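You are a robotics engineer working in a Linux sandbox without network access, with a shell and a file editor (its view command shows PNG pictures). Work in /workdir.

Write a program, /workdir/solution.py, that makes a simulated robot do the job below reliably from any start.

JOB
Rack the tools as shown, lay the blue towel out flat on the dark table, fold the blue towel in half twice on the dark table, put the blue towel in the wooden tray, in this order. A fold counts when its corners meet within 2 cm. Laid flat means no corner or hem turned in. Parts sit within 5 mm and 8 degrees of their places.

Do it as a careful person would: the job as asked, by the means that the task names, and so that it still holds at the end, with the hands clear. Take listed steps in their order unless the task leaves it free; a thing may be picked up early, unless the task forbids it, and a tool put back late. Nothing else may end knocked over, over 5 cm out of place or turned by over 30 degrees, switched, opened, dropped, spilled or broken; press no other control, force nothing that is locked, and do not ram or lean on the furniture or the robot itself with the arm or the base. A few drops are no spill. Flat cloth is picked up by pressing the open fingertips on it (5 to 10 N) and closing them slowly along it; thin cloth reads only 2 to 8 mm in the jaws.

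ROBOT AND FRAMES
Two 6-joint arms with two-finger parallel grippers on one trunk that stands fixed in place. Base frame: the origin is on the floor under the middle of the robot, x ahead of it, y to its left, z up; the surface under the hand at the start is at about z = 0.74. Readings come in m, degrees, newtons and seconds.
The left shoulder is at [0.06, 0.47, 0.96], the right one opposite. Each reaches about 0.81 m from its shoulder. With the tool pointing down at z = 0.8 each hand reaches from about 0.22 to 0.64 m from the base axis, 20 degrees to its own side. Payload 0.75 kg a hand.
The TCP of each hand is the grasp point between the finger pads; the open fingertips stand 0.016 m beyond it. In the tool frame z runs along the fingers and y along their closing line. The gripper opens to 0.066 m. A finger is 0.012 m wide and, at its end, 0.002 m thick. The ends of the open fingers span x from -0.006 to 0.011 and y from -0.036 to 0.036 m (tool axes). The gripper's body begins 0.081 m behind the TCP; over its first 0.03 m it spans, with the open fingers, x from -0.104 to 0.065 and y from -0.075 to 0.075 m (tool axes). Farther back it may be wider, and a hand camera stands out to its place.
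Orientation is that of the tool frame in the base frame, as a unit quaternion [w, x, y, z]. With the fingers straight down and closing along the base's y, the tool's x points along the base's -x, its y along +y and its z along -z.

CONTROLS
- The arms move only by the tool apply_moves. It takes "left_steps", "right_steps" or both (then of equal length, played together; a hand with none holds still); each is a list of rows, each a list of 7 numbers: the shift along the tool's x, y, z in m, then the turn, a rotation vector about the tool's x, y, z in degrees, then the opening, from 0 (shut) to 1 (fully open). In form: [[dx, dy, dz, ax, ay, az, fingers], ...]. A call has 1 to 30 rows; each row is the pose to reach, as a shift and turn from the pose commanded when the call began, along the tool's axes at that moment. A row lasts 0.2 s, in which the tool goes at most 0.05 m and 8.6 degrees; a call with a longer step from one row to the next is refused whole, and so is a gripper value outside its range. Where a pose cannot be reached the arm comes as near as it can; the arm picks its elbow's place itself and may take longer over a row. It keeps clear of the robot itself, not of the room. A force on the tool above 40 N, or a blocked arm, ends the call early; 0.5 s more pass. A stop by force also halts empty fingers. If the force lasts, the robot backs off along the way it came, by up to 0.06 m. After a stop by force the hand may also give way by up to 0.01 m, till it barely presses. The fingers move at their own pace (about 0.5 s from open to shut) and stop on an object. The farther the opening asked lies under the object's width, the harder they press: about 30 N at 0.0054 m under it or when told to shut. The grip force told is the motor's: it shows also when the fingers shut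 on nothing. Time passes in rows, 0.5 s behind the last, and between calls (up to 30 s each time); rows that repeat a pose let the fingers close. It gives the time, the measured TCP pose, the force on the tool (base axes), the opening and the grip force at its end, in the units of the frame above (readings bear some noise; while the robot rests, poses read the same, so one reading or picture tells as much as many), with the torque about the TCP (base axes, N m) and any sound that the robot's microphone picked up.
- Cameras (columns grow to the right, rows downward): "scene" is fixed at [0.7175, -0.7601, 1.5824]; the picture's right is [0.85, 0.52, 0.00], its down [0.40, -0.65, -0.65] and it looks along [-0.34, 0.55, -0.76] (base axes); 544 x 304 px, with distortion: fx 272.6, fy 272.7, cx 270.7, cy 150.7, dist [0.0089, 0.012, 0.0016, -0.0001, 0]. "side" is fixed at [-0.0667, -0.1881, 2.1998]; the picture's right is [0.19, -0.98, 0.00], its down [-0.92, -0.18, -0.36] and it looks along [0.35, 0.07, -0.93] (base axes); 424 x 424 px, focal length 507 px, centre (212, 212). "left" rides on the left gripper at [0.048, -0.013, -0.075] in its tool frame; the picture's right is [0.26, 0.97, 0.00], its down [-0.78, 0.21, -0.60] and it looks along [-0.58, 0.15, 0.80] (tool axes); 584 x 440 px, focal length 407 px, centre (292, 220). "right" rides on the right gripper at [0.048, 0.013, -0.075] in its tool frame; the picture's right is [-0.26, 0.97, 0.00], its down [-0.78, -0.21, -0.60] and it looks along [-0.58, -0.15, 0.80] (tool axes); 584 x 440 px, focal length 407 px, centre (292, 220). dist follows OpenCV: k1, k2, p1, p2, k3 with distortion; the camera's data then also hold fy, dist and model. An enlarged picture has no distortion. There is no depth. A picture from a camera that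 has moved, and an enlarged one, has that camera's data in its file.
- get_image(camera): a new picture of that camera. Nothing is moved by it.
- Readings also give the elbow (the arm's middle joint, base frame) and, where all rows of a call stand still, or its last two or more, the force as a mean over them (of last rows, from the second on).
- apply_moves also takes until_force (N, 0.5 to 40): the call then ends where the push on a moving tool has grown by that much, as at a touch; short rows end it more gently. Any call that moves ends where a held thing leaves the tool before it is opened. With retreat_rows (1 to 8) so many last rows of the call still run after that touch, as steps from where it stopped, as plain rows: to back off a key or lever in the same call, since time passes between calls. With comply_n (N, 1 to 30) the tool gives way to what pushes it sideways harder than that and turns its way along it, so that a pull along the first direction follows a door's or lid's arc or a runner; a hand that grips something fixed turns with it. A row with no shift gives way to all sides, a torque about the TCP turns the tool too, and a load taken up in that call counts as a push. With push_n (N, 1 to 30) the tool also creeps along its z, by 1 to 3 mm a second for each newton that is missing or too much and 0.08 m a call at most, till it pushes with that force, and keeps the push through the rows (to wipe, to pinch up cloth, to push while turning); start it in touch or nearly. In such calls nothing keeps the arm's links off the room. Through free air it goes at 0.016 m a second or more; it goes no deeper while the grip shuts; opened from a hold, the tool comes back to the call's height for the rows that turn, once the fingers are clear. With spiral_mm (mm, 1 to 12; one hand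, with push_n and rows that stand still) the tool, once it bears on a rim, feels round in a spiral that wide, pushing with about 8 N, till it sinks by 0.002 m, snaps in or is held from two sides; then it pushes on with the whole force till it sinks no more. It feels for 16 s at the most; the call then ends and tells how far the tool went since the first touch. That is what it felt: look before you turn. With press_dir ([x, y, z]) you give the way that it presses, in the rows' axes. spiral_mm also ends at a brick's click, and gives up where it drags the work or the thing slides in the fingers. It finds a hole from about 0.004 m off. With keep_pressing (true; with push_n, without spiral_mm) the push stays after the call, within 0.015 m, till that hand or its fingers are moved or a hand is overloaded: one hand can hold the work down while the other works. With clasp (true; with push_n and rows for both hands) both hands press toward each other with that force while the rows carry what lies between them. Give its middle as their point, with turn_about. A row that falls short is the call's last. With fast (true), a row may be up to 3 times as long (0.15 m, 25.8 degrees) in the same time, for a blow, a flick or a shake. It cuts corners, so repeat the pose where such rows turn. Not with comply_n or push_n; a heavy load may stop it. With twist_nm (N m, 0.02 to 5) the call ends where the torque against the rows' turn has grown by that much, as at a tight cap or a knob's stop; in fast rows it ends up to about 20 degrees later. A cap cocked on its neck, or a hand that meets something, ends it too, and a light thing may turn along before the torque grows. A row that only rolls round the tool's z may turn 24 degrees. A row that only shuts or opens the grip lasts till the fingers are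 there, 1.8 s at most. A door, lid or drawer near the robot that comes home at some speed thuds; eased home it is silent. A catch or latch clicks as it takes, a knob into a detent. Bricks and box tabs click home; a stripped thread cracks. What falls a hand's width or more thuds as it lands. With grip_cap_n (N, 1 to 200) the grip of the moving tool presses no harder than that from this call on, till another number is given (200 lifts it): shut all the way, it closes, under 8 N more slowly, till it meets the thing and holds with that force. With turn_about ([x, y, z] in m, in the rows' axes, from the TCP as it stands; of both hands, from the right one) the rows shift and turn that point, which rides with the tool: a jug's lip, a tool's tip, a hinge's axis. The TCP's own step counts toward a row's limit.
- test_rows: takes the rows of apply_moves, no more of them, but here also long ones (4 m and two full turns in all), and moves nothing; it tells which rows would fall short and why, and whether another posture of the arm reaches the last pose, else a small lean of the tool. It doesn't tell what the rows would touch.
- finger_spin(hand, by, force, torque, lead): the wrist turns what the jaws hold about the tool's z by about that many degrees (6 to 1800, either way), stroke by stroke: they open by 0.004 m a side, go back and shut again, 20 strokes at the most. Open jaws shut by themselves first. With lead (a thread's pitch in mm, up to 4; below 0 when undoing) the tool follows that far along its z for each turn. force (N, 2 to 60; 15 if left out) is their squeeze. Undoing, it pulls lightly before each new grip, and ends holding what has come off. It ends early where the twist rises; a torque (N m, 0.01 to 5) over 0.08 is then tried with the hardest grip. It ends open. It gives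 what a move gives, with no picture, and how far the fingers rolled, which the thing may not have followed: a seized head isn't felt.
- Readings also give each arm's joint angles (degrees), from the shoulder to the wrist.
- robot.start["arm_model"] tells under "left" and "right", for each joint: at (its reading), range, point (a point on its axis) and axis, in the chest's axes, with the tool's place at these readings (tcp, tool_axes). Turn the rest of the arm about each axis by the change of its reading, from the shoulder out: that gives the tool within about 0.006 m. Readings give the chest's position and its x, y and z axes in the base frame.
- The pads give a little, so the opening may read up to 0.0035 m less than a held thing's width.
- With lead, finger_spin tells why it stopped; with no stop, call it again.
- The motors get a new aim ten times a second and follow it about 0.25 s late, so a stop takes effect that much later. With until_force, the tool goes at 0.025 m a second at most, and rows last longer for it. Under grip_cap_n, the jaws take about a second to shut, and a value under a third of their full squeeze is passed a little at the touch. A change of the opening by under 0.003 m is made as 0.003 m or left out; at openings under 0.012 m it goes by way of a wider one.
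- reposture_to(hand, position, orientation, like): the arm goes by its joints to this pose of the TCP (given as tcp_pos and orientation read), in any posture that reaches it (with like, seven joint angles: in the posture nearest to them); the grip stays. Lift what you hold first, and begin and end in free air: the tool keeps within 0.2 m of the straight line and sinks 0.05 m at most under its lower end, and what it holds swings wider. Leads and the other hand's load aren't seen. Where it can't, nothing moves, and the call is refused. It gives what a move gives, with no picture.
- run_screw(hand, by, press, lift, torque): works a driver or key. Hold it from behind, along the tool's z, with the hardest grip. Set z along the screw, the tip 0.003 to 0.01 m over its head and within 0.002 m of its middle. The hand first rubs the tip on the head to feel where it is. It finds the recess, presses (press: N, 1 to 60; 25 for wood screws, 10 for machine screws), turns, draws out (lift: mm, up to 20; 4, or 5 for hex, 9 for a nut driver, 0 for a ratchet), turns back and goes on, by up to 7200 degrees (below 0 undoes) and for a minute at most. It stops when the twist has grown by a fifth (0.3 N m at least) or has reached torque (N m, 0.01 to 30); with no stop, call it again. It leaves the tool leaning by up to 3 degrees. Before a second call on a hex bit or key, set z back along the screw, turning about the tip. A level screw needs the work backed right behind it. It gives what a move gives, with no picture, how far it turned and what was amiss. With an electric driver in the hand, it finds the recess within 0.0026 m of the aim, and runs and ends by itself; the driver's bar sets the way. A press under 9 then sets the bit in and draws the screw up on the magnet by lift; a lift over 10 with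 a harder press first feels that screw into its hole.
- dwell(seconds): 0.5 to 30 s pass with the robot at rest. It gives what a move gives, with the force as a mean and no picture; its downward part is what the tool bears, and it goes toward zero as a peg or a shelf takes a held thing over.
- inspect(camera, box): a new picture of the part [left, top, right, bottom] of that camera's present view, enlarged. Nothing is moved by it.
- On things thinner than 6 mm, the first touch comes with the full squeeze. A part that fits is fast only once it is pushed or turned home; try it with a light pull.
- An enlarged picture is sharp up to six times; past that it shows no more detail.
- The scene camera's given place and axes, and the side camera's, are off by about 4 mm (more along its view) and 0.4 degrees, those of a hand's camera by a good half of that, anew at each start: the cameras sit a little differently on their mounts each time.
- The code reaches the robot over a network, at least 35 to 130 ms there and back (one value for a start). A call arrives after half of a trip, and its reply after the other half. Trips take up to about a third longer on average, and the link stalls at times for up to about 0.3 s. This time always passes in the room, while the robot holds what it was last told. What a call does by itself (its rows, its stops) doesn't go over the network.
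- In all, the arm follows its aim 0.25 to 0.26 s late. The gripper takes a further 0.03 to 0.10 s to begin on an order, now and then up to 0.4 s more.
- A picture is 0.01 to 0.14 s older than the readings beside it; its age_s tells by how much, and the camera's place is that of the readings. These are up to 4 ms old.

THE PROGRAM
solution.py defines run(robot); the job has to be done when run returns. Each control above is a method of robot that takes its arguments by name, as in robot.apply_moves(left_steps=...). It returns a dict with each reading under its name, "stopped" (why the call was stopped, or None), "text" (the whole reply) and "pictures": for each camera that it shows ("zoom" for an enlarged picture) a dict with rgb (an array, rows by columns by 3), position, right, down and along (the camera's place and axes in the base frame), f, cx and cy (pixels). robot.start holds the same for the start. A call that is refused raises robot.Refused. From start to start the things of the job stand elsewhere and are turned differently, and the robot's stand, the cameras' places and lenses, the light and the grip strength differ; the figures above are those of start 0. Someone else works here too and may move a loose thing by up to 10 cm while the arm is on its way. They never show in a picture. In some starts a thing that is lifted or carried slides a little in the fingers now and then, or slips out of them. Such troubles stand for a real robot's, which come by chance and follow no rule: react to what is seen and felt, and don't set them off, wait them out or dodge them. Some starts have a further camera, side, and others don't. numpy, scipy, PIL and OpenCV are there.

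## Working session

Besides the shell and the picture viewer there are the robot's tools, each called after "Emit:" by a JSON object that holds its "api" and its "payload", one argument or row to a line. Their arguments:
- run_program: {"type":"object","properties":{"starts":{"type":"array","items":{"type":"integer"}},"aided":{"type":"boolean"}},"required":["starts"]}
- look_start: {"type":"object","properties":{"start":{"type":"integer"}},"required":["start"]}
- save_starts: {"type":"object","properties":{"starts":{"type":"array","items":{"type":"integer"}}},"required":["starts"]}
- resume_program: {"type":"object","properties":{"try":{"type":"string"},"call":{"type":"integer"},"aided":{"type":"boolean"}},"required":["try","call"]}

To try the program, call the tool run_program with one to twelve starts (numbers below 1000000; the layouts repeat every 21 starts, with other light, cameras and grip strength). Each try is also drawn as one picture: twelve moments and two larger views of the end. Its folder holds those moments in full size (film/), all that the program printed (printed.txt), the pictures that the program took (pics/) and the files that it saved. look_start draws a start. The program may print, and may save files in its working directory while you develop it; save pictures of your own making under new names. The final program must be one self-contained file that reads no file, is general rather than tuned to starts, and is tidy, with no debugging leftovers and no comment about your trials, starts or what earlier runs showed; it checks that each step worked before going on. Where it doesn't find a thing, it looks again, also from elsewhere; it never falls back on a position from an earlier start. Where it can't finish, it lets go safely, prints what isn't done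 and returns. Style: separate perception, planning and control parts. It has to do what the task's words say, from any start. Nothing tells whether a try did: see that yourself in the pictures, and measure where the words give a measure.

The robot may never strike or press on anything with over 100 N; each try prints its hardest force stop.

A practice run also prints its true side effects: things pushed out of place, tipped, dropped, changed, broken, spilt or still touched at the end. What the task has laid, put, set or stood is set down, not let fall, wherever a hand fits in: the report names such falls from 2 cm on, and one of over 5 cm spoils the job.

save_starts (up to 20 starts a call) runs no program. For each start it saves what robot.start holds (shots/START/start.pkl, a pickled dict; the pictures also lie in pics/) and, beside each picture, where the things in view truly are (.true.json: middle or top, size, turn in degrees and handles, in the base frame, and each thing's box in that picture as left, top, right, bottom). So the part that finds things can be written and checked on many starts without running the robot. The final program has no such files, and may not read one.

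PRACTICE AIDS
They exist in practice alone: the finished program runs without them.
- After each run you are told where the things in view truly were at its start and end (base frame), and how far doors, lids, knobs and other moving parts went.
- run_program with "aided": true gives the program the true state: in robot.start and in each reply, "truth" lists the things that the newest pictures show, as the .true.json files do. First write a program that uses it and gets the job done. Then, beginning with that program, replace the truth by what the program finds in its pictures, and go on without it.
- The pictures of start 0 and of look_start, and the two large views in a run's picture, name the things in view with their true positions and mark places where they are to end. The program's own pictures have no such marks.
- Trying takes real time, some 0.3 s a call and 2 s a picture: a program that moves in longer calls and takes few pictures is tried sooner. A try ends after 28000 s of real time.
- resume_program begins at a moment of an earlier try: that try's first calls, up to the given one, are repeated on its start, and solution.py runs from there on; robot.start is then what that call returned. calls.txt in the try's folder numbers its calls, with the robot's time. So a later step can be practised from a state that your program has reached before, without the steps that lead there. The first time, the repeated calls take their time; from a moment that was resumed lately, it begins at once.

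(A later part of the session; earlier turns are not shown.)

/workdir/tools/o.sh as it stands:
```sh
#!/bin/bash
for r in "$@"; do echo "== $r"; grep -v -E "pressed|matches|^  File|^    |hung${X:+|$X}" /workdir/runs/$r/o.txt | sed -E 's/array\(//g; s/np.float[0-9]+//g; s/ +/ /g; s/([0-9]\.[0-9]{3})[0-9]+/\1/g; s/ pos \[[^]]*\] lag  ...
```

Emit:
{"api": "run_program", "payload": {
  "starts": [5,14,4,7,18,26,35,25,47,56,28,39],
  "aided": true
}}

```text
start 5: the program ran to its end; ended at 430 s after 275 calls; force stops 0; side effects: none; picture: runs/032_start5/film.png
truly, at the start (base frame, m): tool stand middle [0.597, 0.318, 0.766], turned -91.0 degrees; small shaker middle [0.485, 0.576, 0.789], turned 4.0 degrees; copper jigger middle [0.478, 0.213, 0.776], turned 84.0 degrees; walnut muddler middle [0.361, 0.4, 0.816], turned -65.0 degrees; short bar spoon middle [0.304, 0.413, 0.757], turned -87.0 degrees; strainer top middle [0.469, 0.411, 0.764], turned 60.0 degrees; shaker cap middle [0.407, 0.491, 0.751], turned 174.0 degrees; blue towel middle [0.644, -0.284, 0.76], its own corners [[0.679, -0.314, 0.741], [0.74, -0.245, 0.741], [0.662, -0.233, 0.786], [0.547, -0.405, 0.742]], 23% lying open; dark table top [0.63, 0.0, 0.74], turned -90.0 degrees; wooden tray top [0.386, -0.382, 0.746], turned -87.0 degrees; spoon rest middle [0.304, 0.418, 0.748], turned -87.0 degrees
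truly, at the end (base frame, m): tool stand middle [0.597, 0.318, 0.766], turned -91.0 degrees; small shaker middle [0.485, 0.576, 0.789], turned 4.0 degrees; copper jigger middle [0.478, 0.213, 0.776], turned 84.0 degrees; walnut muddler middle [0.361, 0.4, 0.816], turned -65.0 degrees; short bar spoon middle [0.304, 0.413, 0.757], turned -87.0 degrees; strainer top middle [0.469, 0.411, 0.764], turned 60.0 degrees; shaker cap middle [0.407, 0.491, 0.751], turned 174.0 degrees; blue towel middle [0.394, -0.38, 0.752], its own corners [[0.366, -0.472, 0.747], [0.348, -0.489, 0.75], [0.345, -0.488, 0.751], [0.376, -0.468, 0.754]], 29% lying open; dark table top [0.63, 0.0, 0.74], turned -90.0 degrees; wooden tray top [0.386, -0.382, 0.746], turned -87.0 degrees; wooden tray middle [0.386, -0.382, 0.755], turned -87.0 degrees; spoon rest middle [0.304, 0.418, 0.748], turned -87.0 degrees
variant 1
wall 1198 cpu 10

start 14: the program ran to its end; ended at 295 s after 173 calls; force stops 0; side effects: none; picture: runs/032_start14/film.png
truly, at the start (base frame, m): tool stand middle [0.61, 0.401, 0.766], turned 94.0 degrees; small shaker middle [0.394, 0.551, 0.789], turned 128.0 degrees; copper jigger middle [0.36, 0.415, 0.776], turned -30.0 degrees; walnut muddler middle [0.629, 0.554, 0.816], turned -174.0 degrees; short bar spoon middle [0.285, 0.378, 0.757], turned -90.0 degrees; strainer top middle [0.457, 0.412, 0.764], turned -64.0 degrees; shaker cap middle [0.456, 0.268, 0.751], turned 134.0 degrees; blue towel middle [0.626, -0.235, 0.76], its own corners [[0.631, -0.317, 0.744], [0.729, -0.297, 0.741], [0.647, -0.231, 0.798], [0.505, -0.257, 0.741]], 23% lying open; dark table top [0.63, 0.1, 0.74], turned -90.0 degrees; wooden tray top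 [0.372, -0.237, 0.746], turned -88.0 degrees; wooden tray middle [0.372, -0.237, 0.755], turned -88.0 degrees; spoon rest middle [0.285, 0.382, 0.748], turned -90.0 degrees
truly, at the end (base frame, m): tool stand middle [0.61, 0.401, 0.766], turned 94.0 degrees; small shaker middle [0.394, 0.551, 0.789], turned 128.0 degrees; copper jigger middle [0.36, 0.415, 0.776], turned -30.0 degrees; walnut muddler middle [0.629, 0.554, 0.816], turned -174.0 degrees; short bar spoon middle [0.285, 0.378, 0.757], turned -90.0 degrees; strainer top middle [0.457, 0.412, 0.764], turned -64.0 degrees; shaker cap middle [0.504, 0.522, 0.751], turned 135.0 degrees; blue towel middle [0.379, -0.231, 0.754], its own corners [[0.365, -0.314, 0.747], [0.352, -0.265, 0.747], [0.286, -0.32, 0.747], [0.35, -0.325, 0.754]], 28% lying open; dark table top [0.63, 0.1, 0.74], turned -90.0 degrees; wooden tray top [0.372, -0.237, 0.746], turned -88.0 degrees; wooden tray middle [0.372, -0.237, 0.755], turned -88.0 degrees; spoon rest middle [0.285, 0.382, 0.748], turned -90.0 degrees
variant 6
wall 822 cpu 6

start 4: the program ran to its end; ended at 384 s after 215 calls; force stops 0; side effects: bar towel is still touched; picture: runs/032_start4/film.png
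truly, at the start (base frame, m): tool stand middle [0.583, 0.441, 0.766], turned 70.0 degrees; small shaker middle [0.453, 0.499, 0.789], turned -90.0 degrees; copper jigger middle [0.37, 0.49, 0.776], turned -103.0 degrees; walnut muddler middle [0.312, 0.558, 0.816], turned -27.0 degrees; short bar spoon middle [0.292, 0.31, 0.757], turned -90.0 degrees; strainer top middle [0.447, 0.381, 0.764], turned 92.0 degrees; shaker cap middle [0.551, 0.163, 0.751], turned 43.0 degrees; blue towel middle [0.629, -0.228, 0.762], its own corners [[0.642, -0.298, 0.748], [0.732, -0.254, 0.741], [0.711, -0.175, 0.741], [0.541, -0.28, 0.741]], 20% lying open; dark table top [0.63, 0.05, 0.74], turned -90.0 degrees; wooden tray top [0.367, -0.27, 0.746], turned -90.0 degrees; spoon rest middle [0.292, 0.315, 0.748], turned -90.0 degrees; wooden tray middle [0.367, -0.27, 0.755], turned -90.0 degrees
truly, at the end (base frame, m): tool stand middle [0.583, 0.441, 0.766], turned 70.0 degrees; small shaker middle [0.453, 0.499, 0.789], turned -90.0 degrees; copper jigger middle [0.37, 0.49, 0.776], turned -103.0 degrees; walnut muddler middle [0.312, 0.558, 0.816], turned -27.0 degrees; short bar spoon middle [0.292, 0.31, 0.757], turned -90.0 degrees; strainer top middle [0.447, 0.381, 0.764], turned 92.0 degrees; shaker cap middle [0.551, 0.163, 0.751], turned 43.0 degrees; blue towel middle [0.277, 0.112, 0.856], its own corners [[0.298, 0.11, 1.025], [0.301, 0.142, 0.894], [0.238, 0.185, 0.659], [0.26, 0.117, 0.741]], 13% lying open; dark table top [0.63, 0.05, 0.74], turned -90.0 degrees; wooden tray top [0.365, -0.276, 0.746], turned -91.0 degrees; spoon rest middle [0.292, 0.315, 0.748], turned -90.0 degrees
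variant 5
wall 1065 cpu 7

start 7: the program ran to its end; ended at 381 s after 199 calls; force stops 0; side effects: none; picture: runs/032_start7/film.png
truly, at the start (base frame, m): tool stand middle [0.589, 0.232, 0.766], turned 106.0 degrees; small shaker middle [0.436, 0.151, 0.789], turned -167.0 degrees; copper jigger middle [0.566, 0.514, 0.776], turned 152.0 degrees; walnut muddler middle [0.513, 0.417, 0.816], turned 57.0 degrees; short bar spoon middle [0.293, 0.318, 0.757], turned -91.0 degrees; strainer top middle [0.452, 0.247, 0.764], turned -67.0 degrees; shaker cap middle [0.357, 0.331, 0.751], turned 112.0 degrees; blue towel middle [0.653, -0.302, 0.76], its own corners [[0.707, -0.349, 0.742], [0.746, -0.25, 0.752], [0.662, -0.241, 0.781], [0.595, -0.405, 0.741]], 19% lying open; dark table top [0.63, 0.0, 0.74], turned -90.0 degrees; wooden tray top [0.38, -0.399, 0.746], turned -94.0 degrees; wooden tray middle [0.38, -0.399, 0.755], turned -94.0 degrees
truly, at the end (base frame, m): tool stand middle [0.589, 0.232, 0.766], turned 106.0 degrees; small shaker middle [0.435, 0.152, 0.789], turned -166.0 degrees; copper jigger middle [0.566, 0.514, 0.776], turned 152.0 degrees; walnut muddler middle [0.513, 0.417, 0.816], turned 57.0 degrees; short bar spoon middle [0.293, 0.318, 0.757], turned -91.0 degrees; strainer top middle [0.452, 0.247, 0.764], turned -67.0 degrees; shaker cap middle [0.357, 0.331, 0.751], turned 112.0 degrees; blue towel middle [0.401, -0.076, 0.742], its own corners [[0.283, -0.264, 0.741], [0.553, -0.239, 0.741], [0.514, 0.123, 0.741], [0.246, 0.088, 0.741]], 98% lying open; dark table top [0.63, 0.0, 0.74], turned -90.0 degrees; wooden tray top [0.38, -0.399, 0.746], turned -94.0 degrees; wooden tray middle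 [0.38, -0.399, 0.755], turned -94.0 degrees; spoon rest middle [0.293, 0.323, 0.748], turned -91.0 degrees
variant 7
wall 1139 cpu 6

start 18: the program ran to its end; ended at 380 s after 229 calls; force stops 0; side effects: none; picture: runs/032_start18/film.png
truly, at the start (base frame, m): tool stand middle [0.559, 0.438, 0.766], turned -72.0 degrees; small shaker middle [0.523, 0.185, 0.789], turned -18.0 degrees; copper jigger middle [0.375, 0.421, 0.776], turned 101.0 degrees; walnut muddler middle [0.41, 0.535, 0.816], turned 24.0 degrees; short bar spoon middle [0.318, 0.263, 0.757], turned -82.0 degrees; strainer top middle [0.417, 0.233, 0.764], turned 6.0 degrees; shaker cap middle [0.339, 0.529, 0.751], turned -34.0 degrees; blue towel middle [0.632, -0.368, 0.76], its own corners [[0.662, -0.415, 0.741], [0.733, -0.332, 0.741], [0.726, -0.373, 0.766], [0.528, -0.458, 0.741]], 25% lying open; dark table top [0.63, 0.0, 0.74], turned -90.0 degrees; wooden tray top [0.39, -0.36, 0.746], turned -90.0 degrees; spoon rest middle [0.317, 0.268, 0.748], turned -82.0 degrees; wooden tray middle [0.39, -0.36, 0.755], turned -90.0 degrees
truly, at the end (base frame, m): tool stand middle [0.559, 0.438, 0.766], turned -72.0 degrees; small shaker middle [0.525, 0.185, 0.789], turned -17.0 degrees; copper jigger middle [0.375, 0.421, 0.776], turned 101.0 degrees; walnut muddler middle [0.41, 0.535, 0.816], turned 24.0 degrees; short bar spoon middle [0.318, 0.263, 0.757], turned -82.0 degrees; strainer top middle [0.417, 0.233, 0.764], turned 6.0 degrees; shaker cap middle [0.339, 0.529, 0.751], turned -34.0 degrees; blue towel middle [0.425, -0.04, 0.742], its own corners [[0.289, 0.143, 0.742], [0.557, 0.139, 0.741], [0.557, -0.224, 0.741], [0.293,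 -0.224, 0.742]], 98% lying open; dark table top [0.63, 0.0, 0.74], turned -90.0 degrees; wooden tray top [0.39, -0.36, 0.746], turned -90.0 degrees; spoon rest middle [0.317, 0.268, 0.748], turned -82.0 degrees; wooden tray middle [0.39, -0.36, 0.755], turned -90.0 degrees
variant 4
wall 1161 cpu 9

start 26: the program ran to its end; ended at 381 s after 229 calls; force stops 0; side effects: bar towel is still touched; picture: runs/032_start26/film.png
truly, at the start (base frame, m): tool stand middle [0.597, 0.318, 0.766], turned -91.0 degrees; small shaker middle [0.485, 0.576, 0.789], turned 4.0 degrees; copper jigger middle [0.478, 0.213, 0.776], turned 84.0 degrees; walnut muddler middle [0.361, 0.4, 0.816], turned -65.0 degrees; short bar spoon middle [0.304, 0.413, 0.757], turned -87.0 degrees; strainer top middle [0.469, 0.411, 0.764], turned 60.0 degrees; shaker cap middle [0.407, 0.491, 0.751], turned 174.0 degrees; blue towel middle [0.644, -0.284, 0.76], its own corners [[0.679, -0.314, 0.741], [0.74, -0.245, 0.741], [0.662, -0.233, 0.786], [0.547, -0.405, 0.742]], 23% lying open; dark table top [0.63, 0.0, 0.74], turned -90.0 degrees; wooden tray top [0.386, -0.382, 0.746], turned -87.0 degrees; wooden tray middle [0.386, -0.382, 0.755], turned -87.0 degrees; spoon rest middle [0.304, 0.418, 0.748], turned -87.0 degrees
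truly, at the end (base frame, m): tool stand middle [0.597, 0.318, 0.766], turned -91.0 degrees; small shaker middle [0.485, 0.576, 0.789], turned 4.0 degrees; copper jigger middle [0.478, 0.213, 0.776], turned 84.0 degrees; walnut muddler middle [0.361, 0.4, 0.816], turned -65.0 degrees; short bar spoon middle [0.304, 0.413, 0.757], turned -87.0 degrees; strainer top middle [0.469, 0.411, 0.764], turned 60.0 degrees; blue towel middle [0.432, -0.036, 0.742], its own corners [[0.296, 0.148, 0.741], [0.533, 0.112, 0.741], [0.532, -0.188, 0.741], [0.302, -0.224, 0.747]], 93% lying open; dark table top [0.63, 0.0, 0.74], turned -90.0 degrees; wooden tray top [0.386, -0.382, 0.746], turned -87.0 degrees; wooden tray middle [0.386, -0.382, 0.755], turned -87.0 degrees; spoon rest middle [0.304, 0.418, 0.748], turned -87.0 degrees; leaflet middle [0.831, 0.361, 0.873], turned -87.0 degrees
variant 2
wall 1146 cpu 9

start 35: the program ran to its end; ended at 381 s after 224 calls; force stops 0; side effects: bar towel is still touched; picture: runs/032_start35/film.png
truly, at the start (base frame, m): tool stand middle [0.61, 0.401, 0.766], turned 94.0 degrees; small shaker middle [0.394, 0.551, 0.789], turned 128.0 degrees; copper jigger middle [0.361, 0.415, 0.776], turned -30.0 degrees; walnut muddler middle [0.629, 0.554, 0.816], turned -174.0 degrees; short bar spoon middle [0.285, 0.377, 0.757], turned -90.0 degrees; strainer top middle [0.457, 0.412, 0.764], turned -64.0 degrees; shaker cap middle [0.456, 0.268, 0.751], turned 134.0 degrees; blue towel middle [0.626, -0.236, 0.76], its own corners [[0.63, -0.317, 0.744], [0.729, -0.297, 0.741], [0.647, -0.232, 0.798], [0.505, -0.258, 0.741]], 23% lying open; dark table top [0.63, 0.1, 0.74], turned -90.0 degrees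; wooden tray top [0.372, -0.237, 0.746], turned -88.0 degrees; wooden tray middle [0.372, -0.237, 0.755], turned -88.0 degrees; spoon rest middle [0.285, 0.382, 0.748], turned -90.0 degrees
truly, at the end (base frame, m): tool stand middle [0.61, 0.401, 0.766], turned 94.0 degrees; small shaker middle [0.394, 0.551, 0.789], turned 128.0 degrees; copper jigger middle [0.361, 0.415, 0.776], turned -30.0 degrees; walnut muddler middle [0.629, 0.554, 0.816], turned -174.0 degrees; short bar spoon middle [0.285, 0.377, 0.757], turned -90.0 degrees; strainer top middle [0.457, 0.412, 0.764], turned -64.0 degrees; shaker cap middle [0.504, 0.525, 0.751], turned 136.0 degrees; blue towel middle [0.462, 0.094, 0.743], its own corners [[0.6, 0.274, 0.745], [0.366, 0.241, 0.741], [0.359, -0.04, 0.741], [0.58, -0.092, 0.741]], 90% lying open; dark table top [0.63, 0.1, 0.74], turned -90.0 degrees; wooden tray top [0.372, -0.237, 0.746], turned -88.0 degrees; spoon rest middle [0.285, 0.382, 0.748], turned -90.0 degrees; wooden tray middle [0.372, -0.237, 0.755], turned -88.0 degrees
variant 8
wall 965 cpu 8

start 25: the program ran to its end; ended at 380 s after 194 calls; force stops 0; side effects: bar towel is still touched; picture: runs/032_start25/film.png
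truly, at the start (base frame, m): tool stand middle [0.583, 0.441, 0.766], turned 70.0 degrees; small shaker middle [0.453, 0.499, 0.789], turned -90.0 degrees; copper jigger middle [0.37, 0.49, 0.776], turned -103.0 degrees; walnut muddler middle [0.312, 0.558, 0.816], turned -27.0 degrees; short bar spoon middle [0.292, 0.31, 0.757], turned -90.0 degrees; strainer top middle [0.447, 0.381, 0.764], turned 92.0 degrees; shaker cap middle [0.551, 0.163, 0.751], turned 43.0 degrees; blue towel middle [0.629, -0.228, 0.762], its own corners [[0.642, -0.298, 0.748], [0.732, -0.254, 0.741], [0.711, -0.175, 0.741], [0.541, -0.28, 0.741]], 20% lying open; dark table top [0.63, 0.05, 0.74], turned -90.0 degrees; wooden tray top [0.367, -0.27, 0.746], turned -90.0 degrees; spoon rest middle [0.292, 0.315, 0.748], turned -90.0 degrees; wooden tray middle [0.367, -0.27, 0.755], turned -90.0 degrees
truly, at the end (base frame, m): tool stand middle [0.583, 0.441, 0.766], turned 70.0 degrees; small shaker middle [0.453, 0.499, 0.789], turned -90.0 degrees; copper jigger middle [0.37, 0.49, 0.776], turned -103.0 degrees; walnut muddler middle [0.312, 0.558, 0.816], turned -27.0 degrees; short bar spoon middle [0.292, 0.31, 0.757], turned -90.0 degrees; strainer top middle [0.447, 0.381, 0.764], turned 92.0 degrees; shaker cap middle [0.551, 0.163, 0.751], turned 43.0 degrees; blue towel middle [0.435, -0.065, 0.782], its own corners [[0.444, -0.017, 0.749], [0.514, -0.083, 0.873], [0.467, 0.008, 0.741], [0.277, 0.01, 0.741]], 30% lying open; dark table top [0.63, 0.05, 0.74], turned -90.0 degrees; wooden tray top [0.366, -0.275, 0.746], turned -88.0 degrees; wooden tray middle [0.366, -0.275, 0.755], turned -88.0 degrees; spoon rest middle [0.292, 0.315, 0.748], turned -90.0 degrees
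variant 3
wall 1162 cpu 7

start 47: the program ran to its end; ended at 381 s after 213 calls; force stops 0; side effects: none; picture: runs/032_start47/film.png
truly, at the start (base frame, m): tool stand middle [0.597, 0.318, 0.766], turned -91.0 degrees; small shaker middle [0.485, 0.576, 0.789], turned 4.0 degrees; copper jigger middle [0.478, 0.213, 0.776], turned 84.0 degrees; walnut muddler middle [0.361, 0.4, 0.816], turned -65.0 degrees; short bar spoon middle [0.304, 0.413, 0.757], turned -87.0 degrees; strainer top middle [0.469, 0.411, 0.764], turned 60.0 degrees; shaker cap middle [0.407, 0.491, 0.751], turned 174.0 degrees; blue towel middle [0.644, -0.284, 0.76], its own corners [[0.679, -0.314, 0.741], [0.74, -0.245, 0.741], [0.662, -0.233, 0.786], [0.547, -0.405, 0.742]], 23% lying open; dark table top [0.63, 0.0, 0.74], turned -90.0 degrees; wooden tray top [0.386, -0.382, 0.746], turned -87.0 degrees; wooden tray middle [0.386, -0.382, 0.755], turned -87.0 degrees; spoon rest middle [0.304, 0.418, 0.748], turned -87.0 degrees
truly, at the end (base frame, m): tool stand middle [0.597, 0.318, 0.766], turned -91.0 degrees; small shaker middle [0.485, 0.576, 0.789], turned 4.0 degrees; copper jigger middle [0.478, 0.213, 0.776], turned 84.0 degrees; walnut muddler middle [0.361, 0.4, 0.816], turned -65.0 degrees; short bar spoon middle [0.304, 0.413, 0.757], turned -87.0 degrees; strainer top middle [0.469, 0.411, 0.764], turned 60.0 degrees; shaker cap middle [0.407, 0.491, 0.751], turned 174.0 degrees; blue towel middle [0.415, -0.027, 0.742], its own corners [[0.282, -0.217, 0.741], [0.484, -0.152, 0.743], [0.553, 0.163, 0.741], [0.282, 0.147, 0.741]], 97% lying open; dark table top [0.63, 0.0, 0.74], turned -90.0 degrees; wooden tray top [0.386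, -0.382, 0.746], turned -87.0 degrees; wooden tray middle [0.386, -0.382, 0.755], turned -87.0 degrees; spoon rest middle [0.304, 0.418, 0.748], turned -87.0 degrees
variant 9
wall 1016 cpu 8

start 56: the program ran to its end; ended at 357 s after 209 calls; force stops 0; side effects: none; picture: runs/032_start56/film.png
truly, at the start (base frame, m): tool stand middle [0.61, 0.401, 0.766], turned 94.0 degrees; small shaker middle [0.394, 0.551, 0.789], turned 128.0 degrees; copper jigger middle [0.361, 0.415, 0.776], turned -30.0 degrees; walnut muddler middle [0.629, 0.554, 0.816], turned -174.0 degrees; short bar spoon middle [0.285, 0.377, 0.757], turned -90.0 degrees; strainer top middle [0.457, 0.412, 0.764], turned -64.0 degrees; shaker cap middle [0.456, 0.268, 0.751], turned 134.0 degrees; blue towel middle [0.626, -0.236, 0.76], its own corners [[0.63, -0.317, 0.744], [0.729, -0.297, 0.741], [0.647, -0.232, 0.798], [0.505, -0.258, 0.741]], 23% lying open; dark table top [0.63, 0.1, 0.74], turned -90.0 degrees; wooden tray top [0.372, -0.237, 0.746], turned -88.0 degrees; spoon rest middle [0.285, 0.382, 0.748], turned -90.0 degrees; wooden tray middle [0.372, -0.237, 0.755], turned -88.0 degrees
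truly, at the end (base frame, m): tool stand middle [0.61, 0.401, 0.766], turned 94.0 degrees; small shaker middle [0.394, 0.551, 0.789], turned 128.0 degrees; copper jigger middle [0.361, 0.415, 0.776], turned -30.0 degrees; walnut muddler middle [0.629, 0.554, 0.816], turned -174.0 degrees; short bar spoon middle [0.285, 0.377, 0.757], turned -90.0 degrees; strainer top middle [0.457, 0.412, 0.764], turned -64.0 degrees; shaker cap middle [0.507, 0.524, 0.751], turned 135.0 degrees; blue towel middle [0.382, -0.275, 0.763], its own corners [[0.31, -0.333, 0.747], [0.443, -0.288, 0.747], [0.432, -0.349, 0.747], [0.307, -0.338, 0.754]], 27% lying open; dark table top [0.63, 0.1, 0.74], turned -90.0 degrees; wooden tray top [0.372, -0.237, 0.746], turned -88.0 degrees; wooden tray middle [0.372, -0.237, 0.755], turned -88.0 degrees; spoon rest middle [0.285, 0.382, 0.748], turned -90.0 degrees
variant 0
wall 987 cpu 7

start 28: the program ran to its end; ended at 382 s after 231 calls; force stops 0; side effects: bar towel is still touched; picture: runs/032_start28/film.png
truly, at the start (base frame, m): tool stand middle [0.588, 0.232, 0.766], turned 106.0 degrees; small shaker middle [0.436, 0.152, 0.789], turned -167.0 degrees; copper jigger middle [0.566, 0.514, 0.776], turned 152.0 degrees; walnut muddler middle [0.513, 0.417, 0.816], turned 57.0 degrees; short bar spoon middle [0.293, 0.319, 0.757], turned -90.0 degrees; strainer top middle [0.452, 0.247, 0.764], turned -67.0 degrees; shaker cap middle [0.357, 0.331, 0.751], turned 112.0 degrees; blue towel middle [0.653, -0.302, 0.76], its own corners [[0.708, -0.348, 0.742], [0.746, -0.25, 0.752], [0.662, -0.24, 0.781], [0.595, -0.405, 0.741]], 19% lying open; dark table top [0.63, 0.0, 0.74], turned -90.0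 degrees; wooden tray top [0.38, -0.399, 0.746], turned -94.0 degrees; wooden tray middle [0.38, -0.399, 0.755], turned -94.0 degrees; spoon rest middle [0.293, 0.323, 0.748], turned -90.0 degrees
truly, at the end (base frame, m): tool stand middle [0.588, 0.232, 0.766], turned 106.0 degrees; small shaker middle [0.431, 0.173, 0.767], turned 159.0 degrees; copper jigger middle [0.566, 0.514, 0.776], turned 152.0 degrees; walnut muddler middle [0.513, 0.417, 0.816], turned 57.0 degrees; short bar spoon middle [0.293, 0.319, 0.757], turned -90.0 degrees; strainer top middle [0.454, 0.259, 0.764], turned -70.0 degrees; shaker cap middle [0.357, 0.331, 0.751], turned 112.0 degrees; blue towel middle [0.471, -0.114, 0.754], its own corners [[0.319, 0.013, 0.743], [0.336, -0.114, 0.741], [0.605, -0.209, 0.763], [0.475, -0.047, 0.742]], 36% lying open; dark table top [0.63, 0.0, 0.74], turned -90.0 degrees; wooden tray top [0.38, -0.399, 0.746], turned -94.0 degrees; wooden tray middle [0.38, -0.399, 0.755], turned -94.0 degrees; spoon rest middle [0.293, 0.323, 0.748], turned -90.0 degrees
variant 10
wall 1126 cpu 12

start 39: the program ran to its end; ended at 381 s after 230 calls; force stops 0; side effects: bar towel is still touched; picture: runs/032_start39/film.png
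truly, at the start (base frame, m): tool stand middle [0.559, 0.438, 0.766], turned -72.0 degrees; small shaker middle [0.523, 0.185, 0.789], turned -18.0 degrees; copper jigger middle [0.375, 0.421, 0.776], turned 101.0 degrees; walnut muddler middle [0.41, 0.535, 0.816], turned 24.0 degrees; short bar spoon middle [0.318, 0.263, 0.757], turned -82.0 degrees; strainer top middle [0.417, 0.233, 0.764], turned 6.0 degrees; shaker cap middle [0.339, 0.529, 0.751], turned -34.0 degrees; blue towel middle [0.632, -0.368, 0.76], its own corners [[0.662, -0.415, 0.741], [0.733, -0.332, 0.741], [0.726, -0.373, 0.766], [0.528, -0.458, 0.741]], 25% lying open; dark table top [0.63, 0.0, 0.74], turned -90.0 degrees; wooden tray top [0.39, -0.36, 0.746], turned -90.0 degrees; spoon rest middle [0.317, 0.268, 0.748], turned -82.0 degrees; leaflet middle [0.796, 0.251, 0.873], turned -103.0 degrees
truly, at the end (base frame, m): tool stand middle [0.559, 0.438, 0.766], turned -72.0 degrees; small shaker middle [0.532, 0.207, 0.789], turned -17.0 degrees; copper jigger middle [0.375, 0.421, 0.776], turned 101.0 degrees; walnut muddler middle [0.41, 0.535, 0.816], turned 24.0 degrees; short bar spoon middle [0.318, 0.263, 0.757], turned -82.0 degrees; strainer top middle [0.417, 0.233, 0.764], turned 6.0 degrees; shaker cap middle [0.339, 0.529, 0.751], turned -34.0 degrees; blue towel middle [0.36, -0.015, 0.749], its own corners [[0.323, 0.108, 0.757], [0.367, 0.065, 0.743], [0.528, -0.082, 0.741], [0.334, -0.181, 0.741]], 49% lying open; dark table top [0.63, 0.0, 0.74], turned -90.0 degrees; wooden tray top [0.39, -0.36, 0.746], turned -90.0 degrees; spoon rest middle [0.317, 0.268, 0.748], turned -82.0 degrees; wooden tray middle [0.39, -0.36, 0.755], turned -90.0 degrees
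variant 11
wall 1102 cpu 13
```

```bash
cd /workdir; X='^\[[0-9 s]*\] (hems|tray)' W=150 tools/o.sh 032_start5 032_start14 032_start56 | grep -A100 -E "FLAT|==" | awk '/^==/{p=0;print}/FLAT/{p=1}p'
```

```text
== 032_start5
[188 296s] FLAT
~ L 2.8/10 R 2.8/12 [198 309s] gathered [300 149 743] [532 153 744] [548 -218] [318 -223] open .86 D01 232 D23 230 D03 372 D12 371 max 443
[207 323s] laid [282 204 746] [249 197] [319 -173] [348 -160 743] open .54 [[387. 201.] [445. -127.]]
[218 341s] MAP area .611 misfit .014 [.394 .159] [.8 1.4 .3 .5 3.3] [282 203 746] [249 196] [319 -173] [347 -160 743] open .57
[218 341s] FOLD1 [.38 .03] 1.0 D01 34 D23 31 D03 369 D12 376 max 378
~ L 4.2/17 R 3.4/28 [229 355s] gathered [308 196 746] [273 192] [302 -138] [337 -132 743] open .51 D01 36 D23 36 D03 329 D12 331 max 334
[238 371s] laid [274 -112 749] [273 -143] [278 -141] [282 -111] open .27 [[442. -1.] [444. -115.]]
[248 388s] MAP area .314 misfit .008 [.198 .163] [.7 .4 .2 .6] [273 -111 749] [272 -143] [278 -141] [282 -111] open .29
[248 388s] FOLD2 D01 33 D23 30 D03 12 D12 6 max 34
~ R 17.3/10 [275 430s] MAP area .306 misfit .012 [.192 .164] [.5 .4 .6 .6] [366 -472 747] [348 -489 750] [345 -488 751] [376 -468 754] open .29
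[275 430s] TRAY D01 25 D23 37 D03 13 D12 3 max 37
== 032_start14
[86 162s] FLAT
~ L 2.6/16 R 14.2/14 [96 176s] gathered [346 284] [576 264 745] [550 -112] [324 -89 746] open .88 D01 231 D23 227 D03 374 D12 377 max 445
[105 190s] laid [291 261 743] [261 255] [309 -113 754] [339 -106 751] open .54 [[392. 249.] [423. -82.]]
[114 204s] MAP area .614 misfit .010 [.393 .162] [.7 .3 .3] [291 261 743] [261 255] [308 -113 755] [338 -106 751] open .56
[114 204s] FOLD1 [.37 .08] 5.0 D01 31 D23 31 D03 370 D12 371 max 375
~ L 4.9/19 R 2.6/22 [125 219s] gathered [312 246] [277 241] [292 -89] [329 -86 748] open .51 D01 35 D23 38 D03 332 D12 330 max 336
[134 234s] laid [269 3] [280 -72] [291 -86 743] [295 -11] open .3 [[446. 60.] [445. -61.]]
[146 254s] MAP area .322 misfit .020 [.204 .179] [.9 1.0 1.0 1.7 1.6 3.3 5.2 3.7] [268 3] [279 -72] [291 -86 743] [295 -11] open .31
[146 254s] FOLD2 D01 76 D23 75 D03 30 D12 19 max 92
~ R 6.1/14 [173 295s] MAP area .321 misfit .020 [.205 .175] [1.7 .2 1.4 .8 4.0 4.0] [365 -314 747] [352 -265 747] [286 -320 747] [350 -325 754] open .28
[173 295s] TRAY D01 51 D23 65 D03 20 D12 86 max 86
== 032_start56
[123 223s] FLAT
~ L 2.5/13 R 2.8/13 [133 236s] gathered [346 290] [576 268] [551 -108] [321 -74 748] open .88 D01 231 D23 233 D03 365 D12 377 max 448
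[142 251s] laid [275 262 744] [275 261] [309 -113 744] [310 -100 751] open .47 [[390. 250.] [421. -84.]]
[151 266s] MAP area .554 misfit .017 [.394 .150] [.9 .5 .2 .7 18.4] [275 262 744] [275 261] [309 -113 744] [310 -99 751] open .52
[151 266s] FOLD1 [.37 .08] 5.0 D01 2 D23 16 D03 363 D12 376 max 377
~ L 5.3/10 R 2.8/10 [162 281s] gathered [291 246 743] [297 253 743] [304 -87] [304 -69 750] open .46 D01 9 D23 20 D03 315 D12 340 max 340
[171 298s] laid [280 -67] [243 17 752] [244 15] [289 -58] open .29 [[443. 52.] [445. -52.]]
[183 319s] MAP area .318 misfit .042 [.232 .172] [1.2 1.2 .5 .3 1.4] [280 -67] [243 17 752] [244 15] [289 -58] open .3
[183 319s] FOLD2 D01 92 D23 86 D03 13 D12 11 max 92
~ R 9.5/13 [209 357s] MAP area .317 misfit .068 [.222 .189 ] [3.6 .3 2.7 2.4 .7] [310 -333 747] [443 -288 747] [432 -349 747] [307 -338 754] open .27
[209 357s] TRAY D01 140 D23 126 D03 9 D12 62 max 145
```

```bash
cd /workdir; for s in 5 14 56 4 7 18 26 35 25 47 28 39; do echo "$s: $(grep -E 'MAP|FLAT|LOST|\] tip|\] wing|\] hems|no pinch|!' runs/032_start$s/o.txt | awk '/FLAT/{print "FLAT";exit}{print}' | sed -E 's/np.float[0-9]+//g; s/^\[([0-9]+) ([0-9]+)s\] MAP area ([0-9.]+) misfit [0-9.]+ \[[^]]*\] (\[[^]]*\]).* open (.*)/\n  M\1:\3\/\5\4/; s/.*\] tip .*flaw=\(?([0-9]\.?[0-9]?|inf)[0-9]*\)+ 0(\.[0-9]{2}).*/t\1\2/; s/.*\] wing .*/w/; s/.*\] hems \[\].*/h-/; s/.*\] hems .*/h/; s/.*LOST/LOST/; s/.*no pinch.*/NP/; s/.*!.*/!/; s/[(),]//g' | tr '\n' ' ' | tr -s ' ')"; done
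```

```text
5:  M4:0.254/0.23[0.5 3.0 3.2 2.4 4.3] t0.2.38 w M83:1.032/0.96[0.3 0.4 1.1 1.2 11.3] h M118:1.029/0.96[1.7 0.5 0.4 0.6] h M151:1.064/1.0[0.4 0.5 1.3 0.5 3.6] h M188:1.053/0.97[0.3 0.7 0.7 0.4] FLAT 
14:  M12:0.244/0.23[3.3 1.4 2.0 2.3] t0.3.31 w M86:1.046/0.99[0.3 0.4 0.3 0.4] FLAT 
56:  M12:0.244/0.23[3.2 1.3 2.2 2.3 2.1] t1.6.29 w M87:0.993/0.93[0.3 1.3 0.4 1.2] h M123:1.045/0.99[0.3 0.5 0.5 0.8] FLAT 
4:  M4:0.209/0.2[3.2 1.9 1.8 1.0 1.2] t1.9.33 w M82:0.540/0.57[2.1 3.3 2.9 2.5 2.7 2.9 1.1 1.5 2.0 3.7] t0.2.36 w w M133:0.569/0.57[2.8 24.6 5.4 1.7 4.2 21.2 6.1 3.3 3.2 3.2 2.3 2.8] h- t2.5.35 w w M182:0.643/0.58[0.8 1.5 3.0 2.7 1.2] h- t2.9.35 
7:  M4:0.199/0.19[2.5 3.4 2.6 1.4 0.9 3.4] t1.4.28 t0.7.33 ! w M99:0.784/0.73[1.1 0.4 1.8 3.7 1.4 3.6] h M132:0.639/0.59[3.1 0.5 0.6 1.4] t1.9.38 w 
18:  M4:0.260/0.25[1.1 2.0 4.5 3.0 2.7 2.5] t0.7.38 w w M59:0.408/0.39[0.8 0.2 0.7 1.1 1.7 2.7 1.9] t0.2.34 w M135:1.015/0.95[0.5 0.3 0.3 1.5] h M170:0.975/0.91[0.8 0.3 1.4 2.2 3.3] h M204:1.047/0.98[1.0 0.3 0.9] h 
26:  M4:0.252/0.23[2.9 0.5 3.8] t0.9.37 w w M61:0.523/0.5[0.8 1.0 2.2 1.5 2.8] t0.8.35 w M148:1.036/0.95[0.3 0.7 0.8 2.5] h M183:1.054/0.97[0.4 0.3 1.1] h M221:1.051/0.98[0.4 0.4 0.6 1.1 2.8] h 
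35:  M12:0.242/0.23[3.3 1.3 2.1 2.3] t2.0.30 w w M99:0.655/0.61[2.2 0.6 2.2 0.9 3.8 4.6] h M132:0.794/0.75[0.6 0.6 1.7 0.6] h M168:1.063/1.0[0.4 1.1 0.6 0.6] h M204:0.929/0.88[0.3 1.0 0.4 3.0 2.1] h 
25:  M4:0.206/0.2[3.2 1.8 1.6 0.8 1.2] t2.2.30 ! LOST M49:0.147/0.16[2.6 2.8 1.4 7.3 2.0 3.5] t0.4.31 w M124:0.987/0.9[1.5 0.7 1.0 2.4 2.4 3.6] h M158:0.832/0.78[1.4 0.3 1.9] t0.4.27 
47:  M4:0.252/0.23[0.5 2.6 3.9] t0.7.38 w w M78:0.656/0.61[0.2 2.9 1.4 2.7 2.5] h- t1.9.40 w w M151:0.961/0.89[1.2 0.4 1.4 2.4 1.8 2.9] h M188:1.050/0.98[0.4 2.7 0.7 0.6 2.0] h 
28:  M25:0.195/0.19[2.4 1.9 3.5 1.0 1.1 3.5] t0.2.30 ! w w ! M76:0.361/0.35[2.0 1.7 2.5 2.0 2.0 2.2 3.0] ! ! ! t0.2.22 ! ! ! ! ! M139:0.435/0.41[2.0 0.5 1.7 1.4] ! ! ! ! M172:0.353/0.33[2.9 0.9 2.0 1.7] ! ! t0.4.29 NP M200:0.494/0.46[2.6 0.2 0.8 1.2 4.8 2.1] ! 
39:  M25:0.263/0.25[0.6 3.4 1.2 5.5] t0.3.37 w M99:1.044/0.97[0.4 0.8 0.9] h M135:1.075/0.99[2.4 0.4 1.2 2.8 2.5] h M170:1.010/0.93[1.3 1.2 1.4 3.0] h t1.0.30 w 
```

```bash
cd /workdir/tools; cat top.py sh.py fin.py maps.py lib.py cs.py | head -120
```

```text
import sys
from lib import *
# top.py cols step radius run:calls
cols=int(sys.argv[1]);step=float(sys.argv[2]);rad=float(sys.argv[3]);ims=[];lab=[]
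for a in sys.argv[4:]:
    run,calls=a.split(':');L,M,V=allviews(run)
    for g in calls.split(','):
        if '-' in g: a,b=g.split('-');vs=[V[c] for c in range(int(a),int(b or 9999)+1) if c in V]
        else: vs=[V[int(c)] for c in g.split('+')]
        t=[tr(v,'blue towel') for v in vs if tr(v,'blue towel')];t=t[-1] if t else None
        ch=Chart.around(t['centre'] if t else TowelMap(vs).centre,rad,step);P=ch.places();best=np.zeros(ch.shape);im=np.zeros(ch.shape+(3,),np.uint8)
        for k,v in enumerate(vs):
            w=v.coverage(ch,.742,.4)*(1-.1*k);m=w>best;im[m]=v.flatten(v.rgb,ch,.742)[m];best=np.maximum(best,w)
        im=up(im)
        for k,p in enumerate(t['own_corners'] if t else []):
            q=tuple(int(x) for x in (np.array(ch.shape)-1-ch.cell(np.array(p)))[::-1]);cv2.circle(im,q,3,(0,0,255),1);cv2.putText(im,f'{k}:{(p[2]-.74)*1e3:.0f}',(q[0]+5,q[1]),0,.4,(0,0,255),1)
        ims.append(im);lab.append(f"{run.split('start')[1]}:{g}")
mont(ims,'/workdir/view/a.png',cols,1,lab)
import sys
from lib import *
# usage: sh.py cols scale run:calls,... ...
cols=int(sys.argv[1]);sc=float(sys.argv[2]);ims=[];lab=[]
for a in sys.argv[3:]:
    run,calls=a.split(':');L,M,V=allviews(run,('left','right','scene','side'));S=[]
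    for c in calls.split(','):
        if '-' in c: a,b=c.split('-');S+=range(int(a),int(b or 9999)+1)
        else: S.append(int(c))
    for c in S:
        if c not in V: continue
        v=V[c];im=v.rgb.copy();t=tr(v,'blue towel');hand=v.cam in HANDS
        im=up(im) if hand else im[:,:,::-1].copy()
        if t and not os.environ.get('NOT'):
            for k,p in enumerate(t['own_corners']):
                q,d=v.project(np.array(p))
                if d<=0.01: continue
                q=np.array(v.size)-1-q if hand else q;q=tuple(int(x) for x in q);cv2.circle(im,q,4,(0,0,255),1);cv2.putText(im,str(k),(q[0]+5,q[1]),0,.5,(0,0,255),1)
        ims.append(im);lab.append(f"{run.split('start')[1]}:{c} {v.cam}")
mont(ims,'/workdir/view/a.png',cols,sc,lab)
import sys
from lib import *
# crops round the fingertips: fin.py cols scale run[:calls] ...
cols=int(sys.argv[1]);sc=float(sys.argv[2]);ims=[];lab=[]
for a in sys.argv[3:]:
    run,_,calls=a.partition(':');L,M,V=allviews(run);S=[]
    for c in (calls or '0-').split(','):
        if '-' in c: a,b=c.split('-');S+=range(int(a),int(b or 9999)+1)
        else: S.append(int(c))
    for c in S:
        if c not in V: continue
        v=V[c];im=v.rgb[:,:,::-1].copy();t=tr(v,'blue towel')
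        for k,p in enumerate(t['own_corners'] if t else []):
            q,d=v.project(np.array(p))
            if d>0.01: cv2.circle(im,tuple(int(x) for x in q),4,(0,0,255),1)
        q,_=v.project(v.tool.p+v.tool.R@FINGERTIP);ang=15 if v.cam=='left' else -15
        A=cv2.getRotationMatrix2D(tuple(q),180-ang,1.);W,H=400,300;A[:,2]+=np.array([W/2,H*.55])-q
        ims.append(cv2.warpAffine(im,A,(W,H)));lab.append(f"{c} {v.cam[0]}")
mont(ims,'/workdir/view/a.png',cols,sc,lab)
from lib import *
import re
note=lambda *a:0
def maps(run):
    """(label, views) of each map taken in a run"""
    L,M,V=allviews(run);out=[]
    for line in open(f'/workdir/runs/{run}/o.txt'):
        m=re.match(r'\[(\d+) \d+s\] (MAP|area)',line)
        if not m: continue
        c=int(m.group(1));vs=[]
        for k in range(c,0,-1):
            if k in V and V[k].pose.p[2]>.98: vs.insert(0,V[k])
            elif k in V or L[k][0]=='get_image' or any(s[-1][6]<.99 and k<c and L[k-1][0]!='get_image' and k+1 not in V and False for s in []) : break
            elif vs and not (k+1 in V or k+2 in V or k+3 in V): break
        if vs: out.append((f"{run.split('start')[1]}:{c}",vs))
    return out
import sys,glob,os
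os.environ.setdefault('OMP_NUM_THREADS','1');os.environ.setdefault('OPENBLAS_NUM_THREADS','1')
sys.path.insert(0,'/workdir/tools')
from dl import *
for f in sorted(glob.glob('/workdir/src/*.py')): exec(compile(open(f).read(),f,'exec'))
def start_of(L):
    s=dict(L[0][2]);s['pictures']={c:{**p,'rgb':cv2.imdecode(p['rgb'],1)} for c,p in s['pictures'].items()};return s
def models_of(L):
    s=start_of(L);return {h:ArmModel(h,s) for h in HANDS}
def mkview(v,models):
    h=v['cam'];V=View(v,models.get(h),v['read'][h+'_gripper_width'] if h in HANDS else 0);V.call=v['call'];V.cam=h;V.truth=v.get('truth');V.read=v['read'];return V

def allviews(run,cams=HANDS):
    L,V=load(run);M=models_of(L)
    e=[r['errors'] for _,_,r in L if 'errors' in r]
    if e:
        for h in HANDS: M[h].errors=e[-1][h]
    elif os.path.exists(f'/workdir/runs/{run}/cal.pkl'):
        for h,x in pickle.load(open(f'/workdir/runs/{run}/cal.pkl','rb')).items(): M[h].errors=x
    return L,M,{v['call']:mkview(v,M) for v in V if v['cam'] in cams and v['call']>0 and not v['zoom']}
def tr(v,name):
    for t in v.truth or []:
        if t['name']==name and 'top' not in t: return t
def up(im): return np.ascontiguousarray(im[::-1,::-1,::-1] if im.ndim==3 else im[::-1,::-1])
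import sys
from lib import *
L,M,V=allviews(sys.argv[1],('left','right','scene','side'));a,b=map(int,sys.argv[2:4]);last=None
for c,v in V.items():
    t=tr(v,'blue towel')
    if a<=c<=b and t:
        s=' '.join(str(x) for x in (np.array(t['own_corners'])*1e3).round().astype(int))
        if s!=last: print(c,v.cam,s)
        last=s
```

```bash
cd /workdir/tools; python3 top.py 5 .0017 .235 032_start5:79-83,115-118,148-151,184-188 032_start18:131-135,166-170,200-204 032_start26:144-148,179-183,217-221 032_start35:164-168,200-204 032_start47:184-188 032_start39:95-99,131-135
```

```text
(no output)
```

View /workdir/view/a.png

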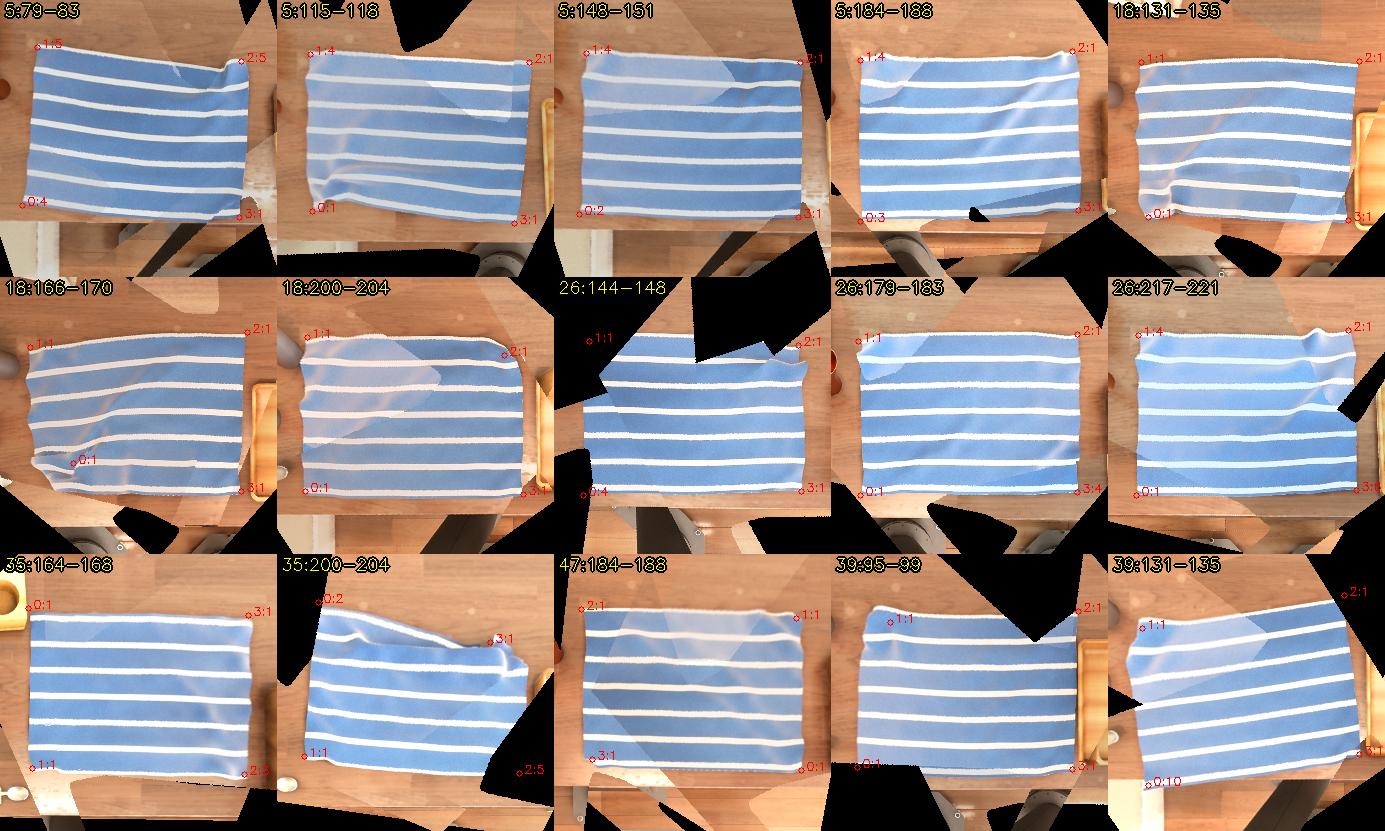

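```bash
cd /workdir; for s in 5 14 56; do grep -B1 -A7 FLAT runs/032_start$s/o.txt | sed -E 's/np.float[0-9]+//g; s/ +/ /g' | cut -c1-200; done; cd tools; python3 fin.py 6 .58 032_start5:190-198 032_start14:88-96 032_start56:125-133
```

```text
[188 296s] MAP area 1.053 misfit 0.0152 [0.3762 0.2844] [(0.3), (0.7), (0.7), (0.4)] [271 149 743] [544 149 744] [ 560 -211 741] [ 289 -221 741] open 0.97
[188 296s] FLAT
[195 306s] pressed [-0.0007 0.0009 -0.0016] left pos [405.7 125.8 756.4] lag [-2.1 2.3 3. ] F [-3.9 3.9 8.9] w 0.0554 0.0
[195 306s] pressed [ 0.0008 0.0016 -0.0009] right pos [ 417.9 -193.6 757.1] lag [-1.5 0.8 3. ] F [-1.8 -1.7 12.2] w 0.0563 1.4
[196 309s] pinched left 2.8/10 right 2.8/12
[198 309s] gathered [300 149 743] [532 153 744] [ 548 -218 741] [ 318 -223 741] open 0.86 D01 232 D23 230 D03 372 D12 371 max 443
[202 315s] hung [215 189 828] [223 183 793] [ 229 -189 794] [ 218 -183 830] open 0.11
[207 323s] laid [282 204 746] [249 197 741] [ 319 -173 741] [ 348 -160 743] open 0.54 [array([387., 201.]), array([ 445., -127.])]
[218 341s] MAP area 0.611 misfit 0.0140 [0.3948 0.1597] [(0.8), (1.4), (0.3), (0.5), (3.3)] [282 203 746] [249 196 741] [ 319 -173 741] [ 347 -160 743] open 0.57
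[86 162s] MAP area 1.046 misfit 0.0144 [0.3765 0.2822] [(0.3), (0.4), (0.3), (0.4)] [319 283 741] [591 255 745] [ 573 -107 742] [304 -89 746] open 0.99
[86 162s] FLAT
[93 172s] pressed [ 0.0018 -0.0003 -0.0006] left pos [441.4 244.5 757.4] lag [-1.6 1.4 3. ] F [-2.1 1.6 10.3] w 0.0557 0.5
[93 172s] pressed [ 0.0006 -0.0005 0.0002] right pos [425.5 -75.9 758.2] lag [-1.3 -3.1 3. ] F [-4.2 -4.8 8.7] w 0.0557 0.9
[94 176s] pinched left 2.6/16 right 14.2/14
[96 176s] gathered [346 284 741] [576 264 745] [ 550 -112 742] [324 -89 746] open 0.88 D01 231 D23 227 D03 374 D12 377 max 445
[100 182s] hung [221 261 827] [217 254 795] [ 233 -118 789] [ 217 -111 826] open 0.13
[105 190s] laid [291 261 743] [261 255 741] [ 309 -113 754] [ 339 -106 751] open 0.54 [array([392., 249.]), array([423., -82.])]
[114 204s] MAP area 0.614 misfit 0.0101 [0.393 0.1625] [(0.7), (0.3), (0.3)] [291 261 743] [261 255 741] [ 308 -113 755] [ 338 -106 751] open 0.56
[123 223s] MAP area 1.045 misfit 0.0178 [0.3791 0.2761] [(0.3), (0.5), (0.5), (0.8)] [331 291 741] [598 265 741] [ 568 -109 743] [302 -71 749] open 0.99
[123 223s] FLAT
[130 233s] pressed [ 0.0009 0.0017 -0.0009] left pos [450.9 250.9 757.1] lag [-1.5 2.3 3. ] F [-2.9 1.9 10.3] w 0.0563 0.6
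[130 233s] pressed [ 0.0009 -0.0007 -0.0006] right pos [427.7 -73.9 757.4] lag [-2. -2.6 3. ] F [-5. -6. 8.3] w 0.056 0.4
[131 236s] pinched left 2.5/13 right 2.8/13
[133 236s] gathered [346 290 741] [576 268 741] [ 551 -108 741] [321 -74 748] open 0.88 D01 231 D23 233 D03 365 D12 377 max 448
[137 243s] hung [213 260 810] [216 257 812] [ 231 -119 799] [ 218 -104 804] open 0.09
[142 251s] laid [275 262 744] [275 261 742] [ 309 -113 744] [ 310 -100 751] open 0.47 [array([390., 250.]), array([421., -84.])]
[151 266s] MAP area 0.554 misfit 0.0178 [0.3943 0.1508] [(0.9), (0.5), (0.2), (0.7), (18.4)] [275 262 744] [275 261 742] [ 309 -113 744] [310 -99 751] open 0.52
```

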